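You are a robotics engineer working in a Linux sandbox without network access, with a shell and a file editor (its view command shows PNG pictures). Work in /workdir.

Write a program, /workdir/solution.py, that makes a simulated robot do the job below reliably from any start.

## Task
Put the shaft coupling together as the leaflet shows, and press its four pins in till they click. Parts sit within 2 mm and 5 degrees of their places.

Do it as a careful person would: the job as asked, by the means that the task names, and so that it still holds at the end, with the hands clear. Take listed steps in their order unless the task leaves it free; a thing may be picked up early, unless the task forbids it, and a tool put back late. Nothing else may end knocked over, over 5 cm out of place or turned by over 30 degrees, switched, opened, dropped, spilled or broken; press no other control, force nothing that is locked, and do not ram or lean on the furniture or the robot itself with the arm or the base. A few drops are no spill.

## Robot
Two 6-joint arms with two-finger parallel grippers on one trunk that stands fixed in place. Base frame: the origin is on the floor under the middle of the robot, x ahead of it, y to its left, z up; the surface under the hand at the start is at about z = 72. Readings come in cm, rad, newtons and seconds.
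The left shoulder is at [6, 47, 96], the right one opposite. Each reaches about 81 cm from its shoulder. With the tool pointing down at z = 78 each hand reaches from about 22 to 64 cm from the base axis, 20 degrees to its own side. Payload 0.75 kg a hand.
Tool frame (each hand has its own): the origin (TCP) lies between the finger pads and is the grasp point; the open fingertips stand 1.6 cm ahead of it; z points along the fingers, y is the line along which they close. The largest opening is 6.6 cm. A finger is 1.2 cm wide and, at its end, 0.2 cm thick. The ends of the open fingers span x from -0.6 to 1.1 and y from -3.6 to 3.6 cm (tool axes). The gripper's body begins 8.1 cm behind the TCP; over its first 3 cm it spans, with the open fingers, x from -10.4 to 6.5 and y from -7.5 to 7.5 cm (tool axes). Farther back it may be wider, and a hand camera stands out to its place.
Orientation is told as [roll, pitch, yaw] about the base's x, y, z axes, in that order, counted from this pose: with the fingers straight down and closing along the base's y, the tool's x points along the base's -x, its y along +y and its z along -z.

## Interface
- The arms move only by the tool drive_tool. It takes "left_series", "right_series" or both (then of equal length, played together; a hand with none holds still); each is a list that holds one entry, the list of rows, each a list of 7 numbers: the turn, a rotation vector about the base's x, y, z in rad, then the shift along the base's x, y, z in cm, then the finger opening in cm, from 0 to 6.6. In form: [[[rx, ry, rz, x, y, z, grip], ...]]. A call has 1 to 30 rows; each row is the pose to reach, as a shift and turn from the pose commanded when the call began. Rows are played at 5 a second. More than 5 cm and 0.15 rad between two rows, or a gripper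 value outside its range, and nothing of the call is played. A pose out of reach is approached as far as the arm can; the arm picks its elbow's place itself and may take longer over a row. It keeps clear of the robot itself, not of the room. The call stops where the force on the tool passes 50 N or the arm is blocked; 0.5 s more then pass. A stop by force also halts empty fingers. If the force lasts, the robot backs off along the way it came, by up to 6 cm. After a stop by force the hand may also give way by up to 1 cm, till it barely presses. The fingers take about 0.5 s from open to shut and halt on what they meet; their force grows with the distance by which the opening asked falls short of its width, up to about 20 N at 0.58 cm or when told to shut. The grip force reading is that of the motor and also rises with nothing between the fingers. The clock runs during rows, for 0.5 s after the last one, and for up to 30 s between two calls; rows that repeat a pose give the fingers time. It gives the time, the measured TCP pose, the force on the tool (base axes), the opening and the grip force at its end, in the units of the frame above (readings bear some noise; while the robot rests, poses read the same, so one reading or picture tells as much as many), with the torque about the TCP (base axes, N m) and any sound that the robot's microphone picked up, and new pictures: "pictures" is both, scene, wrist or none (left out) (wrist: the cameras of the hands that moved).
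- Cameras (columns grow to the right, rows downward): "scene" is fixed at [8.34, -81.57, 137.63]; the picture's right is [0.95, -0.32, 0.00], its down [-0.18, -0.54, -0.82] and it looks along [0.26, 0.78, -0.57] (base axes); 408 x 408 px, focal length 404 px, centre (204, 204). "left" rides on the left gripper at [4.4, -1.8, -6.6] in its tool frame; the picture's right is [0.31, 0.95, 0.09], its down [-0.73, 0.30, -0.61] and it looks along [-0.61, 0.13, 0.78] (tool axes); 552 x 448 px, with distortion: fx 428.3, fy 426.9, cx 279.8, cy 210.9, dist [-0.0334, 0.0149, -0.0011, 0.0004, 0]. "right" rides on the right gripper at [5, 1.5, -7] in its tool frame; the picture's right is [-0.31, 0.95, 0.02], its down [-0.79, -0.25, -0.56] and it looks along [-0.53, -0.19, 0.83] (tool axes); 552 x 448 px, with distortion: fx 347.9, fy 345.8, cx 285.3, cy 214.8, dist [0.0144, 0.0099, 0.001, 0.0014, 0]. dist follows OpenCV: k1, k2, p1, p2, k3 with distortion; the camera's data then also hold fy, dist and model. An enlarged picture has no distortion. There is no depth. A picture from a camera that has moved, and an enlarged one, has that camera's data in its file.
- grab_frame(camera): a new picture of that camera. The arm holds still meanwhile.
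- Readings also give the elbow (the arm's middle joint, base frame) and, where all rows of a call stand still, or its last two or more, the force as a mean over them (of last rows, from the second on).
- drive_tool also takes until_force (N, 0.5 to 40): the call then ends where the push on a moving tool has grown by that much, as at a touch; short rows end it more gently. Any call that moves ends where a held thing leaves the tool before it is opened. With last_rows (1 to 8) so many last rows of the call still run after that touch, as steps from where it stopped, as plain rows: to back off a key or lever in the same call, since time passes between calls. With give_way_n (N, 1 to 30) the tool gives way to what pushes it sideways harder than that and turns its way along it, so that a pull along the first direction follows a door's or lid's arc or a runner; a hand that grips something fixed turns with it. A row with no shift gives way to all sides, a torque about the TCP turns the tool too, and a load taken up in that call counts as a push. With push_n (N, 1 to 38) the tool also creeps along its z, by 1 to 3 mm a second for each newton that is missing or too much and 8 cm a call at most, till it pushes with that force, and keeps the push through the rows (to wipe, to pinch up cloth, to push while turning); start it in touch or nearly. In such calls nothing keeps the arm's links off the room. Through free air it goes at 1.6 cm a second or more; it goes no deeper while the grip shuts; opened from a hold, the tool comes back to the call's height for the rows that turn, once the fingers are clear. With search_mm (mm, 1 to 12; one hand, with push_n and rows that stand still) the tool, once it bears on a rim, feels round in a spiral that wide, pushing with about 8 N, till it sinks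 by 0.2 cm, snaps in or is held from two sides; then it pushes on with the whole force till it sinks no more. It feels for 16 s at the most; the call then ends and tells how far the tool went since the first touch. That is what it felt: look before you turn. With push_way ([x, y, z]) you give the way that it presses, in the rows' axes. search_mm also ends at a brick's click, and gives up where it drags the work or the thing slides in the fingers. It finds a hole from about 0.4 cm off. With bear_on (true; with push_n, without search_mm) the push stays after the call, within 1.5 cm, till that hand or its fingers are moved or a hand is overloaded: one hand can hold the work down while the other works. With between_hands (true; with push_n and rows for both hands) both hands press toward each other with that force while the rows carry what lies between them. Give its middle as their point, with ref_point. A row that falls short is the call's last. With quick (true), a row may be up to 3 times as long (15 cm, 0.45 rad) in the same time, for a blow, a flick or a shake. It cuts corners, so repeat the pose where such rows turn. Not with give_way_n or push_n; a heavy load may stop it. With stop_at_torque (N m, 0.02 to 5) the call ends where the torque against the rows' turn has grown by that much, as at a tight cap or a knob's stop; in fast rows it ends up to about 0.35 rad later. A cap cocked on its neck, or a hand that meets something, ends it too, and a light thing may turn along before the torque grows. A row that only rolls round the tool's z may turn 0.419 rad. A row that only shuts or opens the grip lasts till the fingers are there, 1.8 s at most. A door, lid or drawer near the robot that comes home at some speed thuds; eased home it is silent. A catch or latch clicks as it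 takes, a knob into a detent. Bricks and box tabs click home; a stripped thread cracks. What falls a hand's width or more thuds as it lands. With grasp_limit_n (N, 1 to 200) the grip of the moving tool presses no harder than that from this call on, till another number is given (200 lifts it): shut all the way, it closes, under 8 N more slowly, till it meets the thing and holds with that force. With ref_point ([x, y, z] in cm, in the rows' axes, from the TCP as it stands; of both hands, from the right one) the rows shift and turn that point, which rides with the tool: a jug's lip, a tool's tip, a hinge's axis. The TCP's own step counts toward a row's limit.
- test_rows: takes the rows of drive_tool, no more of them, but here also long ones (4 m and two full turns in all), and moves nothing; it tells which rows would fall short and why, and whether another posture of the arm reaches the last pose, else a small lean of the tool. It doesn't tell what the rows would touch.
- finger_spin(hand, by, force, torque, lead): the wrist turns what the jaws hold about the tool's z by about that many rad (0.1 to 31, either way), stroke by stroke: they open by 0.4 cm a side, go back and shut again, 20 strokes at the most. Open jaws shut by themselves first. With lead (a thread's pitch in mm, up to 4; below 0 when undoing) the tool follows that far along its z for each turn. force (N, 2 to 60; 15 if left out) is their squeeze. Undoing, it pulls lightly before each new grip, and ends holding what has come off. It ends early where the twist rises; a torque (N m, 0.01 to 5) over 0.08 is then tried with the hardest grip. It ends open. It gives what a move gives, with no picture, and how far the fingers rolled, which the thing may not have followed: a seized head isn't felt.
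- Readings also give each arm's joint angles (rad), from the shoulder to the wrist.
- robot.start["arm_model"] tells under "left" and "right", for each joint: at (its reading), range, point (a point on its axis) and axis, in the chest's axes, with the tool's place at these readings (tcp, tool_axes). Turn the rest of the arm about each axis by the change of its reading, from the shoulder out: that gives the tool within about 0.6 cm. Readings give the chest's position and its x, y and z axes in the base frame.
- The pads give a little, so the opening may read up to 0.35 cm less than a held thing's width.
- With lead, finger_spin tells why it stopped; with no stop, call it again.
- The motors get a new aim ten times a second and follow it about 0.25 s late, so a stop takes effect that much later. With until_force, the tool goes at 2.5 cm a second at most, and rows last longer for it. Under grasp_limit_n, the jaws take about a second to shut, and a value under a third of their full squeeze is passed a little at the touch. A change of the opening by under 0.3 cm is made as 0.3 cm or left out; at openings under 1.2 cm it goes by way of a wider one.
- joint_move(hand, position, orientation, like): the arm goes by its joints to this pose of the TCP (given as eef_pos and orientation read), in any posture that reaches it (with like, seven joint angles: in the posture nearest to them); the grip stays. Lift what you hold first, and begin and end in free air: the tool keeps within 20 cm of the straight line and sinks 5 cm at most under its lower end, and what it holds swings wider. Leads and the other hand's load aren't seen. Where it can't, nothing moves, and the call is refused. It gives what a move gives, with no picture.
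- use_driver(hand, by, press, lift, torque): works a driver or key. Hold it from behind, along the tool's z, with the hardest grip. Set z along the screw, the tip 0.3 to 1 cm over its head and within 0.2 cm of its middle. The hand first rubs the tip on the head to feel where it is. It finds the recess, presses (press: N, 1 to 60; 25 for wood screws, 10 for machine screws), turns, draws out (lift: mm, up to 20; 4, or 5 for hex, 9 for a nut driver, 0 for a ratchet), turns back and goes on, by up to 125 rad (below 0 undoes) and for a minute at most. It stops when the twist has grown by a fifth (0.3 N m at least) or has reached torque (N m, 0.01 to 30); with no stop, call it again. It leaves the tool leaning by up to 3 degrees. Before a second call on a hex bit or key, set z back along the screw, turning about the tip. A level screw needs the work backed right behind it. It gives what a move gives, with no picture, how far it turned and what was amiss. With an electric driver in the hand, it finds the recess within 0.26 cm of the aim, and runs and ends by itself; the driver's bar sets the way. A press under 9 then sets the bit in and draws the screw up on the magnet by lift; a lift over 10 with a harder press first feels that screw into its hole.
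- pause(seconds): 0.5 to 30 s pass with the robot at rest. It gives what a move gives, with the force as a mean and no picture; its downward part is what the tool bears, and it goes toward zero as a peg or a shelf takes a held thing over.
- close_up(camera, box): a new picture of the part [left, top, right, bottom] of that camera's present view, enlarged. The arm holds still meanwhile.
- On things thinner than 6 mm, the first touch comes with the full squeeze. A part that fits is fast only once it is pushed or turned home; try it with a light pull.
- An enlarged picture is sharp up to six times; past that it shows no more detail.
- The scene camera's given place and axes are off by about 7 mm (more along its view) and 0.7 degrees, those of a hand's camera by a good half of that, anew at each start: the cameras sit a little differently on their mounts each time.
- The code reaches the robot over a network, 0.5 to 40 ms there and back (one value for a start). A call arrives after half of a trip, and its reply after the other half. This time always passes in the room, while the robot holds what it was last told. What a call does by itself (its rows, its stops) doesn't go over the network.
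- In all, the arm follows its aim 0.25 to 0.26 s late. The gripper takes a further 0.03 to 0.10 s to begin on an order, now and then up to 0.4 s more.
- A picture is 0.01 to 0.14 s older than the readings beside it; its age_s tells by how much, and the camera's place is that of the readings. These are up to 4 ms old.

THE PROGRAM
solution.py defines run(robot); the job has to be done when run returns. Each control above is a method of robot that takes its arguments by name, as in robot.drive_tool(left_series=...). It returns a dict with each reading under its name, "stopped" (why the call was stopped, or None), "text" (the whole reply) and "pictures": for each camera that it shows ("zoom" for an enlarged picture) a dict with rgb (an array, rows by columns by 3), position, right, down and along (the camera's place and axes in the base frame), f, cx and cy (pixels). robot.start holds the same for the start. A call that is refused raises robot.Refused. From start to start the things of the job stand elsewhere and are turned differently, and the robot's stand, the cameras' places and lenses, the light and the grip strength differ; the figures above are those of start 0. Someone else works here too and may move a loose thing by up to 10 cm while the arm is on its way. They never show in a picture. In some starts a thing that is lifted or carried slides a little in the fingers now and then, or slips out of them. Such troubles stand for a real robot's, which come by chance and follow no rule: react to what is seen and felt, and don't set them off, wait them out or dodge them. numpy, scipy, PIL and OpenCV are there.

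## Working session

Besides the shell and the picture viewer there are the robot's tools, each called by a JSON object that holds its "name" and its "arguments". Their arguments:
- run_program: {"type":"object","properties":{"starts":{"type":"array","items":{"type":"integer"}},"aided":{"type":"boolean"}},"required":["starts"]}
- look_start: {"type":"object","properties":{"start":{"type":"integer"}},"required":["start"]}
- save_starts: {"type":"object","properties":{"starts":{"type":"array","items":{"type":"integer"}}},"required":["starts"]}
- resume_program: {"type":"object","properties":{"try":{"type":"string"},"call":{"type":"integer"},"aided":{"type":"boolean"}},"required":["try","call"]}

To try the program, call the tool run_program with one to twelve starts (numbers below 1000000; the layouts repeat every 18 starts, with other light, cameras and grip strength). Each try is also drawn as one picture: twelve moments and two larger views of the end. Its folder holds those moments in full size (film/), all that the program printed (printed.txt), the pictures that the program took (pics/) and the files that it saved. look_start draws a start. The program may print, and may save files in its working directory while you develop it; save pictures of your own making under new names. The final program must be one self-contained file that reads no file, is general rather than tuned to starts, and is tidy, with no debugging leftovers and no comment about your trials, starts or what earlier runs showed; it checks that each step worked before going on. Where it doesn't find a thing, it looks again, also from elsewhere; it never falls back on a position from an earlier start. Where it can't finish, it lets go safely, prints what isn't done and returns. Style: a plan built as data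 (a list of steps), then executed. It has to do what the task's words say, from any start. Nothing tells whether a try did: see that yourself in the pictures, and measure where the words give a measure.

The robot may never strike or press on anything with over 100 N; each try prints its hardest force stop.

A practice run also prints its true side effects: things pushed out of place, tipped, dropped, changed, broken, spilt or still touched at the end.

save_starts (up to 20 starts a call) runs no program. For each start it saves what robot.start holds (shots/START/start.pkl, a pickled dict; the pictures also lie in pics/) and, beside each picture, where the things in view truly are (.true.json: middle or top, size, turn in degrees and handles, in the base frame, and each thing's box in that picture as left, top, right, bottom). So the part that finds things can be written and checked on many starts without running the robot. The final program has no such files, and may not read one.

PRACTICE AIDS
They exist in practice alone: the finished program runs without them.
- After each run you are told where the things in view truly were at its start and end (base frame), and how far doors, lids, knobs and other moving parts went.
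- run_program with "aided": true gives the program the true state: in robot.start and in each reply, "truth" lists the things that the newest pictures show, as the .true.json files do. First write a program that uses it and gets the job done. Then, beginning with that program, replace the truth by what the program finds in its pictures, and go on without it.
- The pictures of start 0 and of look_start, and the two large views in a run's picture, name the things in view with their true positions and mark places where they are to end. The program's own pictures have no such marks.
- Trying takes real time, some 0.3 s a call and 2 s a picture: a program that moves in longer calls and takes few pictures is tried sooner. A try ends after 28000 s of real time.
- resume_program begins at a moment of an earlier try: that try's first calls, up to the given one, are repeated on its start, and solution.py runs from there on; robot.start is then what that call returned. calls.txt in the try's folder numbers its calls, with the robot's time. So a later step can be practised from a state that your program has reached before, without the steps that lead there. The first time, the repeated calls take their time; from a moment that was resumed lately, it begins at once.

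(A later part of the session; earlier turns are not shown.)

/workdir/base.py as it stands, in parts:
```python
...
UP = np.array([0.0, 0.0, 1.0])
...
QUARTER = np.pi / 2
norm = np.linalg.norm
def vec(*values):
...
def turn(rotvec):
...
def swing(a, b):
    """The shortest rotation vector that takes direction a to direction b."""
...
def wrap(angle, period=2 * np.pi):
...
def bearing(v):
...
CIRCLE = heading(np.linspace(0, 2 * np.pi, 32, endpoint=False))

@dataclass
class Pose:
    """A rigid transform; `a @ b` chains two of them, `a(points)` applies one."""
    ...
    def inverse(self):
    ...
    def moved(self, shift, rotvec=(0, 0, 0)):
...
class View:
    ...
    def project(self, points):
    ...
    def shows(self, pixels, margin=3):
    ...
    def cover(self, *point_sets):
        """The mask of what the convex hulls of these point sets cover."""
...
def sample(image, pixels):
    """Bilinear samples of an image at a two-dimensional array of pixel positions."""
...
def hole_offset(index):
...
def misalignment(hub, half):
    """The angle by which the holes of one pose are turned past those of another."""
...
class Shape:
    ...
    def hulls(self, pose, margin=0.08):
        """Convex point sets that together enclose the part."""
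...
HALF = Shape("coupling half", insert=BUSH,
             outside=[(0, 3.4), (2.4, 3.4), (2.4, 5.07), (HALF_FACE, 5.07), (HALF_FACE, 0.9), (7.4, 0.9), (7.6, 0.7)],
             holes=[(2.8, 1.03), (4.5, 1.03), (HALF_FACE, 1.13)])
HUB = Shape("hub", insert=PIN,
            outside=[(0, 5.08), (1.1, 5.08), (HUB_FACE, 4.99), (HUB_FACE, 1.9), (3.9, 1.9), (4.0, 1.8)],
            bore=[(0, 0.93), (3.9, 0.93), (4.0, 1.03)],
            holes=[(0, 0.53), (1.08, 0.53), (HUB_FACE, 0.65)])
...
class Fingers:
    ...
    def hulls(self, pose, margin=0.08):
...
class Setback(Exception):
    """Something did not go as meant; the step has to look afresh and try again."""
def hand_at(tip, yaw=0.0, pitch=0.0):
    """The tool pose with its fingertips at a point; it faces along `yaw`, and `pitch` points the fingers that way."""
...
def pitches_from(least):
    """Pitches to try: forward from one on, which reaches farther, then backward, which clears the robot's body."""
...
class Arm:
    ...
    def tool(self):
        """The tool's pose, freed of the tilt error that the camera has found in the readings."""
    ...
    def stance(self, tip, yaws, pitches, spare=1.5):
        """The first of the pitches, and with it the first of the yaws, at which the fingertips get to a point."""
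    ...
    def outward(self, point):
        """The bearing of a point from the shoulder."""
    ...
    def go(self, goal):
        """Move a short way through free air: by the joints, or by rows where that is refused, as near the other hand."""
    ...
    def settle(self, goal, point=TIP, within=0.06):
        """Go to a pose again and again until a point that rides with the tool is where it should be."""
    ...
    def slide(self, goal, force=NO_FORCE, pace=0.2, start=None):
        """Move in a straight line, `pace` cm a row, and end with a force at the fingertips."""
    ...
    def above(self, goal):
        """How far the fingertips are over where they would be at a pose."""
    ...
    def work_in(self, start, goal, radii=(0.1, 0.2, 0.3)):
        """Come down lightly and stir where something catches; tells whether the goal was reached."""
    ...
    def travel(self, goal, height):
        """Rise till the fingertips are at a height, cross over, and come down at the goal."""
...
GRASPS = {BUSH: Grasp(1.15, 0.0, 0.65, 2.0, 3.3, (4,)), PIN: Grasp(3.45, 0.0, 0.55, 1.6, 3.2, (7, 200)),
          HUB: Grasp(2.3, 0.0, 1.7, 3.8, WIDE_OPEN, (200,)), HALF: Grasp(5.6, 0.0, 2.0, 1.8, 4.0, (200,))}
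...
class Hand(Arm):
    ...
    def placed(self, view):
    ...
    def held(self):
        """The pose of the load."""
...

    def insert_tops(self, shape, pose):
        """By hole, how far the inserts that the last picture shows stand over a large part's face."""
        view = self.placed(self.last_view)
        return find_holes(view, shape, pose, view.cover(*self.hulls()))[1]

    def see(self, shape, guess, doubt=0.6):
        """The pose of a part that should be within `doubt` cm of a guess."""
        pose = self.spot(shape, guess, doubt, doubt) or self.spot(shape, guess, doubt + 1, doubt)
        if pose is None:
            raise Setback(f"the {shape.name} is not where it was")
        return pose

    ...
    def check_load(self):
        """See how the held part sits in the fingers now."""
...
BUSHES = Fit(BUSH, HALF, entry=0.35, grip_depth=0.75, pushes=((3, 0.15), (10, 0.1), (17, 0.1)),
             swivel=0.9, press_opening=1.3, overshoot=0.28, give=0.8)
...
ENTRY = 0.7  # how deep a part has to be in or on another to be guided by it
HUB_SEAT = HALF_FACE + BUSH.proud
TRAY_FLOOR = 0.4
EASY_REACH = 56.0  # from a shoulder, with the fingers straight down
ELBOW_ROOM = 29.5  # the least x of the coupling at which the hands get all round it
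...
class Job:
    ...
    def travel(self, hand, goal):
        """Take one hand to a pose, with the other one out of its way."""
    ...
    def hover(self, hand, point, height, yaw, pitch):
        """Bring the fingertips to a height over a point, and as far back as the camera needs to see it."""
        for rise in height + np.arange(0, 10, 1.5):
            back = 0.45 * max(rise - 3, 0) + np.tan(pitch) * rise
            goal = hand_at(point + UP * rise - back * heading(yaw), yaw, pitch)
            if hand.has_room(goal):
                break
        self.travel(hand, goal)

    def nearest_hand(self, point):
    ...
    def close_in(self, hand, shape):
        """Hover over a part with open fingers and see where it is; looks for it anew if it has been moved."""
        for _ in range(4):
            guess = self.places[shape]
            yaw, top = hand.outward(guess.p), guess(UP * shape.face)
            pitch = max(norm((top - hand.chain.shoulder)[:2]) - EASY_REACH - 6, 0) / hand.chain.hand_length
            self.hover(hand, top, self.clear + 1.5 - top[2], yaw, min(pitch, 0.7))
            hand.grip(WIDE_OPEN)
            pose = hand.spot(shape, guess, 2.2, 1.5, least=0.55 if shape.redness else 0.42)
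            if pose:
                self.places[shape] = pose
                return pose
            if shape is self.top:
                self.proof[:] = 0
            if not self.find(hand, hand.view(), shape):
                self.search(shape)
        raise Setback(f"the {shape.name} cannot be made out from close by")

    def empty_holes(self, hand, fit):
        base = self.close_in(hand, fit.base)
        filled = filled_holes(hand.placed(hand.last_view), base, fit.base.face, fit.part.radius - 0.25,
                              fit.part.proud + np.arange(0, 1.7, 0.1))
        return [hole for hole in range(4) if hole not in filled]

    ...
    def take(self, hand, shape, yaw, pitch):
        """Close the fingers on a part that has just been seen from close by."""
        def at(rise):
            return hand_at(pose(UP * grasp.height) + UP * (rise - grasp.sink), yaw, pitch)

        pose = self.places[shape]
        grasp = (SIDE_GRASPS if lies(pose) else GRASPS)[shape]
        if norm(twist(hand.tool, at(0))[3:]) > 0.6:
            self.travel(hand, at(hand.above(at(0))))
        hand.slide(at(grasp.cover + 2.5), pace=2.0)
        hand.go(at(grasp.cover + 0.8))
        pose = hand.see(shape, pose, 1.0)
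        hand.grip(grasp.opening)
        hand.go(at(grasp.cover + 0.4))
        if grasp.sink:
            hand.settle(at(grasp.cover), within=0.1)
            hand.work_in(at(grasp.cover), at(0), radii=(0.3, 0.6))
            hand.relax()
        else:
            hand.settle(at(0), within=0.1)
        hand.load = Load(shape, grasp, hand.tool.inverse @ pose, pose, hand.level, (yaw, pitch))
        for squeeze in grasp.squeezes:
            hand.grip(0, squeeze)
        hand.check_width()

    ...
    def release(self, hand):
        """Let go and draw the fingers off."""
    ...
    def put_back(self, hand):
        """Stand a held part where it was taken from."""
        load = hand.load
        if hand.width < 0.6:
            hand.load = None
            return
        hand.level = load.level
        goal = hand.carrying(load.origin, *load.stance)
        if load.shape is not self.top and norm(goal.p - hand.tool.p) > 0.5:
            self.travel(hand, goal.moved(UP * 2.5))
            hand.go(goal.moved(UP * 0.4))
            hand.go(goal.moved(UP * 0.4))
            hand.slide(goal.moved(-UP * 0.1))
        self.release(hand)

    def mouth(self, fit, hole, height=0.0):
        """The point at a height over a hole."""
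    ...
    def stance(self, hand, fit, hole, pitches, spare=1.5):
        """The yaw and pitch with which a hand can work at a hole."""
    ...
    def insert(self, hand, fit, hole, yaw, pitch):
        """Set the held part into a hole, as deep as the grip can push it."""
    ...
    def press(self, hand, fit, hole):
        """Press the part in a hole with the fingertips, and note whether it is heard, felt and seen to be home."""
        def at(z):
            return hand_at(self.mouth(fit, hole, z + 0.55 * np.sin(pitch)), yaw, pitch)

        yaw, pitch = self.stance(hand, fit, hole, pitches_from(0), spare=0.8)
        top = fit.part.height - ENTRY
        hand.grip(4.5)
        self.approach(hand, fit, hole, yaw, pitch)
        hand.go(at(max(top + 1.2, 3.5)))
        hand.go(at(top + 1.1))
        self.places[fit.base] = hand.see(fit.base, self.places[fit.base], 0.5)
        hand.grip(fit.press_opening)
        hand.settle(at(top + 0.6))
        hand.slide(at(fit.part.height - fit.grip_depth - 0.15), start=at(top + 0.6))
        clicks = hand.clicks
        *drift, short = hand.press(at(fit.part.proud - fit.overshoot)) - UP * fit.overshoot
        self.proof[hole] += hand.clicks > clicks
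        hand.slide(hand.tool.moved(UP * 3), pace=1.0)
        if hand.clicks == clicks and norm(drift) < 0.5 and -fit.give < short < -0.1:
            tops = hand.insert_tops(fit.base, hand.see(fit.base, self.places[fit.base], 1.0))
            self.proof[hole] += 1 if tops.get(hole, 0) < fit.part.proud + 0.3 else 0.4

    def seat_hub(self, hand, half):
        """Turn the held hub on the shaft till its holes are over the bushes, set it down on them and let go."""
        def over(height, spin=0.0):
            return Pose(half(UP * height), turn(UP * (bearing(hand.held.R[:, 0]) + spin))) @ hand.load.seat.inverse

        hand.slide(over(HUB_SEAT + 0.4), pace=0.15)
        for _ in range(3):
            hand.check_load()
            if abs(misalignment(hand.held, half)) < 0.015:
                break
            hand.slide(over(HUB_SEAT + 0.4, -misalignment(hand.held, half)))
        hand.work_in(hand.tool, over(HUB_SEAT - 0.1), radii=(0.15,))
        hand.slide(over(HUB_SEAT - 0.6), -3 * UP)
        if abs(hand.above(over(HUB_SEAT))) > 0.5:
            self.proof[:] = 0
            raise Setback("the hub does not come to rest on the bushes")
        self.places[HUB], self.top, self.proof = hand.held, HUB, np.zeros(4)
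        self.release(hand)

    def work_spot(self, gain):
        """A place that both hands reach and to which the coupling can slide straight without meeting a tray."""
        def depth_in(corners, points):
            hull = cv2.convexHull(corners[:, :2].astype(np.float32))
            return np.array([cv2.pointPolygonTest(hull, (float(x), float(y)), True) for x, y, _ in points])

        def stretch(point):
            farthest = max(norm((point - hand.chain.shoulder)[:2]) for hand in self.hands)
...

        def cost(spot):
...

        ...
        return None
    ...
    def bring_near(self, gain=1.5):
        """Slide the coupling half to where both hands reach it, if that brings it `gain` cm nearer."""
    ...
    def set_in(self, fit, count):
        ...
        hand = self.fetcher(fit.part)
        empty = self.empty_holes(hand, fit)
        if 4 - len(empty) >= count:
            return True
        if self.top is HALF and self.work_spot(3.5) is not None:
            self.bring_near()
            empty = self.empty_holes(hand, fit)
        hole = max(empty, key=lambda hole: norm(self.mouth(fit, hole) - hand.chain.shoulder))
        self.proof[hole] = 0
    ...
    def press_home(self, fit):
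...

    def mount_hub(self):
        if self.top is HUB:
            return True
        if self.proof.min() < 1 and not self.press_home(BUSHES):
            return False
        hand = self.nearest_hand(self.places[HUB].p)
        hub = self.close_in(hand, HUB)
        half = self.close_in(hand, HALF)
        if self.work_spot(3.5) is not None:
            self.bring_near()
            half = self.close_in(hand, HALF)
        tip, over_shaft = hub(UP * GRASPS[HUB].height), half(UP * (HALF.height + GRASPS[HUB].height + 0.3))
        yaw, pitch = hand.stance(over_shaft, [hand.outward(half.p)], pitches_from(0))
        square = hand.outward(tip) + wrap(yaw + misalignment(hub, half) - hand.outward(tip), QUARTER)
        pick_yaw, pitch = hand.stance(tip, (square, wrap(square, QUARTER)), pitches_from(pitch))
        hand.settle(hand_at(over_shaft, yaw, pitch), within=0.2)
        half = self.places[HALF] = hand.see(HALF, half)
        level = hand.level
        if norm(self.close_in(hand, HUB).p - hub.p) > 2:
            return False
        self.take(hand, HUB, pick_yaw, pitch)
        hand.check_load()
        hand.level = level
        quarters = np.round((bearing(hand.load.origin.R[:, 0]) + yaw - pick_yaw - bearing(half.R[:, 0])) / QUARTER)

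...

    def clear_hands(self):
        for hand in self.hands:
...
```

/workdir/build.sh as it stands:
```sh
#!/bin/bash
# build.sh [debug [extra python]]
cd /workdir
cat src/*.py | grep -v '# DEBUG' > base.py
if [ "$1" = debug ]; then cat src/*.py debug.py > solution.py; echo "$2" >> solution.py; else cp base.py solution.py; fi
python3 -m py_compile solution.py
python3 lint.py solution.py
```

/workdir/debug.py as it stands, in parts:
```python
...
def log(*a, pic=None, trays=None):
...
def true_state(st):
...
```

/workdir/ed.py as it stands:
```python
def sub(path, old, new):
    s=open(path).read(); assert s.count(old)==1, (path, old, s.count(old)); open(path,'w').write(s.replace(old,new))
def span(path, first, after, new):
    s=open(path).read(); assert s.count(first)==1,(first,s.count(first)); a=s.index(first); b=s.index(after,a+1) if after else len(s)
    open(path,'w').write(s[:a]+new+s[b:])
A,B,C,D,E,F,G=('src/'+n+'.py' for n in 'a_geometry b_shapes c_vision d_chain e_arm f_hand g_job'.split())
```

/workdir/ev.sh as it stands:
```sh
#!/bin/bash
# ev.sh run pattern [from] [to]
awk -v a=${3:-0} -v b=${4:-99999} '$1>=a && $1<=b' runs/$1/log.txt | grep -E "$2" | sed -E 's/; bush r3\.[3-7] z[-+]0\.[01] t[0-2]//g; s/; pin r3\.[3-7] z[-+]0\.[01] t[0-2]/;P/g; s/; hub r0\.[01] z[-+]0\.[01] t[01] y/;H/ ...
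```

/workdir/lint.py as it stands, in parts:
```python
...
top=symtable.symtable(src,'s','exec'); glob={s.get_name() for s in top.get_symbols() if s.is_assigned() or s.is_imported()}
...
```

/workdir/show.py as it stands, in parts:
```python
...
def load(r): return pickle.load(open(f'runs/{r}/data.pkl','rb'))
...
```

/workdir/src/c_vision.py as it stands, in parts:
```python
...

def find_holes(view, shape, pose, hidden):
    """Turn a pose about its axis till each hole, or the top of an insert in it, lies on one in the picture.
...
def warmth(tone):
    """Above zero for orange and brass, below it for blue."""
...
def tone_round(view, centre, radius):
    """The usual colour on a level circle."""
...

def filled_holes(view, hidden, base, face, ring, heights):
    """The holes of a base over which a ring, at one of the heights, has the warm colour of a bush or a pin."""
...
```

```bash
cd /workdir && python3 - <<'E'
from ed import *
sub(G,"back = 0.45 * max(rise - 3, 0)","back = 0.55 * max(rise - 3, 0)")
sub(G,"EASY_REACH - 6, 0)","EASY_REACH - 5, 0)")
sub(G,"self.hover(hand, top, self.clear + 1.5 - top[2], yaw, min(pitch, 0.7))","self.hover(hand, top, 9.5, yaw, min(pitch, 0.7))")
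sub(G,'''        filled = filled_holes(hand.placed(hand.last_view), base, fit.base.face, fit.part.radius - 0.25,
                              fit.part.proud + np.arange(0, 1.7, 0.1))
''','''        filled = filled_holes(*hand.last_look(), fit.base, base)
''')
span(C,'def filled_holes(',None,'''def filled_holes(view, hidden, shape, pose):
    """The holes over which a ring, at one of the heights that an insert's top may have, is of an insert's colour."""
    plain = max(warmth(tone_round(view, pose(UP * shape.face), 4.8)), 0)
    heights = shape.face + shape.insert.proud + np.arange(0, 1.7, 0.1)
    rings = (shape.insert.radius - 0.25) * CIRCLE + UP * heights[:, None, None]

    def warm_share(hole):
        pixels = view.project(pose(hole_offset(hole) + rings))
        seen = view.shows(pixels) & (sample(hidden.astype(np.float32), pixels) == 0)
        warm = seen & (warmth(sample(view.tone, pixels)) > plain + 0.12)
        return np.max(warm.mean(axis=1) / np.maximum(seen.mean(axis=1), 0.4))

    log("warm", [warm_share(hole) for hole in range(4)])  # DEBUG
    return [hole for hole in range(4) if warm_share(hole) > 0.5]
''')
sub(C,"def find_holes(view, shape, pose, hidden):","def find_holes(view, hidden, shape, pose):")
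sub(C,"find_holes(view, shape, pose, hidden)","find_holes(view, hidden, shape, pose)")
span(F,"    def insert_tops(","    def see(",'''    def last_look(self):
        """The view in which a part has just been spotted, and what the hand hides of it."""
        view = self.placed(self.last_view)
        return view, view.cover(*self.hulls())

''')
sub(G,'''            tops = hand.insert_tops(fit.base, hand.see(fit.base, self.places[fit.base], 1.0))
''','''            base = hand.see(fit.base, self.places[fit.base], 1.0)
            tops = find_holes(*hand.last_look(), fit.base, base)[1]
''')
sub(G,'''            hand.slide(goal.moved(-UP * 0.1))
        self.release(hand)
''','''            hand.slide(goal.moved(-UP * 0.1))
            self.places[load.shape] = load.origin
        self.release(hand)
''')
span(G,"    def seat_hub(","    def work_spot(",'''    def thread_hub(self, hand, yaw, pitch):
        """Fetch the hub and start it on the shaft, turned so that its holes are about over the bushes."""
        def over(height):
            return half @ Pose(UP * height, turn(UP * quarters * QUARTER)) @ hand.load.seat.inverse

        hub, half = self.places[HUB], self.places[HALF]
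        tip = hub(UP * GRASPS[HUB].height)
        square = hand.outward(tip) + wrap(yaw + misalignment(hub, half) - hand.outward(tip), QUARTER)
        pick_yaw, pitch = hand.stance(tip, (square, wrap(square, QUARTER)), pitches_from(pitch))
        hand.settle(hand_at(half(OVER_SHAFT), yaw, pitch), within=0.2)
        half = self.places[HALF] = hand.see(HALF, half)
        level = hand.level
        if norm(self.close_in(hand, HUB).p - hub.p) > 2:
            raise Setback("the hub has been moved")
        self.take(hand, HUB, pick_yaw, pitch)
        hand.check_load()
        hand.level = level
        quarters = np.round((bearing(hand.load.origin.R[:, 0]) + yaw - pick_yaw - bearing(half.R[:, 0])) / QUARTER)
        self.travel(hand, over(HALF.height + 3))
        hand.go(over(HALF.height + 1.5))
        hand.go(over(HALF.height + 1))
        hand.check_load()
        hand.settle(over(HALF.height + 0.3), hand.load.seat.p)
        self.places[HUB] = half @ Pose(UP * HUB_SEAT)
        if not hand.work_in(over(HALF.height + 0.3), over(HALF.height - ENTRY)):
            raise Setback("the hub does not go onto the shaft")

    def seat_hub(self, hand):
        """Turn the held hub on the shaft till its holes are over the bushes, set it down on them and let go."""
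        def over(height, spin=0.0):
            return Pose(half(UP * height), turn(UP * (bearing(hand.held.R[:, 0]) + spin))) @ hand.load.seat.inverse

        half = self.places[HALF]
        hand.slide(over(HUB_SEAT + 0.5), pace=0.15)
        for _ in range(3):
            hand.check_load()
            log("hub turn", np.degrees(misalignment(hand.held, half)), true_state(hand.state))  # DEBUG
            if abs(misalignment(hand.held, half)) < 0.015:
                break
            hand.slide(over(HUB_SEAT + 0.5, -misalignment(hand.held, half)))
        self.places[HUB], self.top, self.proof = Pose(half(UP * HUB_SEAT), hand.held.R), HUB, np.zeros(4)
        hand.slide(hand.tool.moved(-UP * hand.above(over(HUB_SEAT - 0.3))), -UP)
        log("hub short", hand.above(over(HUB_SEAT)), true_state(hand.state))  # DEBUG
        if hand.above(over(HUB_SEAT)) > 0.5:
            self.top = HALF
            raise Setback("the hub does not come to rest on the bushes")
        self.release(hand)

''')
span(G,"    def mount_hub(","    def clear_hands(",'''    def mount_hub(self):
        if self.top is HUB:
            return True
        if self.proof.min() < 1 and not self.press_home(BUSHES):
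            return False
        hand = self.nearest_hand(self.places[HUB].p)
        on_shaft = norm((self.close_in(hand, HUB).p - self.places[HALF].p)[:2]) < 3
        if not on_shaft:
            self.keep_near(hand)
        over_shaft = self.places[HALF](OVER_SHAFT)
        yaw, pitch = hand.stance(over_shaft, [hand.outward(over_shaft)], pitches_from(0))
        for attempt in range(3):
            if attempt or on_shaft:
                self.take(hand, HUB, yaw, pitch)
            else:
                self.thread_hub(hand, yaw, pitch)
            self.seat_hub(hand)
            hub = self.places[HUB] = hand.see(HUB, self.places[HUB], 1.0)
            log("hub on half", self.places[HALF].inverse(hub.p), np.degrees(misalignment(hub, self.places[HALF])), true_state(hand.state))  # DEBUG
            if abs(misalignment(hub, self.places[HALF])) < 0.04:
                break
        return True

''')
sub(G,'''        empty = self.empty_holes(hand, fit)
        if 4 - len(empty) >= count:
            return True
        if self.top is HALF and self.work_spot(3.5) is not None:
            self.bring_near()
            empty = self.empty_holes(hand, fit)
''','''        empty = self.empty_holes(hand, fit)
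        if 4 - len(empty) >= count:
            return True
''')
span(G,"    def empty_holes(","        log(",'''    def keep_near(self, hand):
        """Hover over the coupling and see where it is; slides it back first if it has got out of reach."""
        self.close_in(hand, self.top)
        if self.top is HALF and self.work_spot(3.5) is not None:
            self.bring_near()
            self.close_in(hand, HALF)

    def empty_holes(self, hand, fit):
        self.keep_near(hand)
        filled = filled_holes(*hand.last_look(), fit.base, self.places[fit.base])
''')
sub(G,"TRAY_FLOOR = 0.4\n","OVER_SHAFT = UP * (HALF.height + GRASPS[HUB].height + 0.3)  # the fingertips before they lower the hub\nTRAY_FLOOR = 0.4\n")
E
./build.sh debug; grep -h "hub turn\|hub short" runs/029*/log.txt runs/040*/log.txt | sed -E 's/T half[^;]*;//; s/; bush.*//' | tr '\n' '|'; ./ev.sh 040_start113 . 812 834 | cut -c1-150;  ./ev.sh 040_start113 "spot|load|work" 858 891 | cut -c1-110; python3 ov.py 040_start113 3 0.75 816 823 870 881 886 887
```

```text
499 hub turn 0.07  hub r0.0 z+0.2 t0 y0|501 hub short -0.03  hub r0.0 z-0.0 t0 y0|460 hub turn 0.10  hub r0.0 z+0.5 t0 y0|462 hub short -0.02  hub r0.0 z-0.0 t0 y0|424 hub turn -0.15  hub r0.1 z+0.2 t0 y0|426 hub short -0.02  hub r0.0 z-0.0 t0 y0|437 hub turn -0.05  hub r0.1 z+0.1 t1 y0|439 hub short -0.03  hub r0.0 z-0.0 t0 y0|402 hub turn -0.14  hub r0.0 z+0.3 t0 y0|404 hub short 0.02  hub r0.1 z-0.0 t0 y0|426 hub turn -0.13  hub r0.1 z+0.1 t0 y0|428 hub short 0.01  hub r0.1 z-0.0 t0 y0|490 hub turn 0.02  hub r0.1 z+0.2 t0 y0|493 hub short 0.10  hub r0.0 z+0.1 t2 y0|491 hub turn 0.14  hub r0.1 z-0.0 t0 y1|494 hub short -0.04  hub r0.1 z-0.1 t0 y0|397 hub turn -0.44  hub r0.0 z+0.2 t1 y-1|399 hub short -0.05  hub r0.1 z-0.0 t0 y-1|440 hub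 turn 0.15  hub r0.1 z+0.4 t0 y0|442 hub short 0.00  hub r0.1 z-0.0 t0 y0|393 hub turn 4.15  hub r0.0 z-0.0 t1 y3|395 hub turn 0.05  hub r0.0 z+0.1 t1 y-1|397 hub short -0.05  hub r0.0 z-0.1 t0 y-1|391 hub turn -0.73  hub r0.1 z-0.1 t0 y-1|812 fallen pin 0.78 [43.14 -30.65 71.83] off [-0.36 -0.12 0.66] axis [-0. -0.7 0.71]
816 spot pin 0.80 [42.63 -30.04 72.21] off [-0.52 0.61 0.38] lean [-44.38 -1.16]
817 stance [-88.5 -113.35 -28.65 44.4]
823 spot pin 0.77 [41.58 -31.04 71.5] off [-1.05 -1. -0.72] lean [-41.55 -1.95]
828 took pin 1.44 [1.07 -0.1 4.94] [-0.23 0.02 -0.97]
829 room [31.97 0.82 83.51] right hand would fall short: row 1 (row 1: joint 6 at its end (1 is at the shoulder); short by 19.6 cm and 1.414 rad; anot
830 room [35.4 -4.09 87.26] right hand would fall short: row 1 (row 1: joint 6 at its end (1 is at the shoulder); short by 16.9 cm and 1.379 rad; anot
833 heard thud
833 SETBACK stopped in row 14 (right hand): the held thing left the tool; the commanded pose is now the measured one T 34.9,-2.6/93/0;H-1; pin r3.5 z+
833 ===== set pin 4 into the hub
862 spot pin 0.79 [38.12 -23.23 72.43] off [-0.54 1.11 0.51] lean [-50.11 65.59]
869 spot pin 0.61 [38.07 -23.24 72.37] off [-0.06 -0.02 -0.06] lean [-49.23 62.8]
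873 work in 0.30 [-0.24 -0.18 -0.06] T 34.9,-2.6/93/0;H-1; pin r3.5 z+1.1 t1; pin r3.5 z+1.1 t2; pin r3.5 z+1.
881 load pin 0.34 [1.92 0. 1.38] [-0.96 -0.27 0.06] 0.88
886 spot pin 0.70 [34.15 8.52 91.34] off [2.09 -1.36 1.55] lean [-0.38 3.49]
887 spot pin 0.71 [34.12 8.55 91.31] off [2.06 -1.34 1.52] lean [-1.05 3.58]
```

```bash
cd /workdir && python3 - <<'E'
from ed import *
s=open(G).read().replace("over(HUB_SEAT + 0.5","over(HUB_SEAT + 0.7"); open(G,'w').write(s)
sub(G,"hand.load = Load(shape, grasp, hand.tool.inverse @ pose, pose, hand.level, (yaw, pitch))","hand.load = Load(shape, grasp, centred(hand.tool.inverse @ pose), pose, hand.level, (yaw, pitch))")
sub(F,'''@dataclass
class Load:''','''def centred(seat):
    """A part's pose in the tool frame once the closing fingers have lined it up between them."""
    flat = vec(1, 0, 1)
    return Pose(seat.p * flat, turn(swing(seat.axis, seat.axis * flat)) @ seat.R)


@dataclass
class Load:''')
E
./build.sh debug
```

```text
(no output)
```

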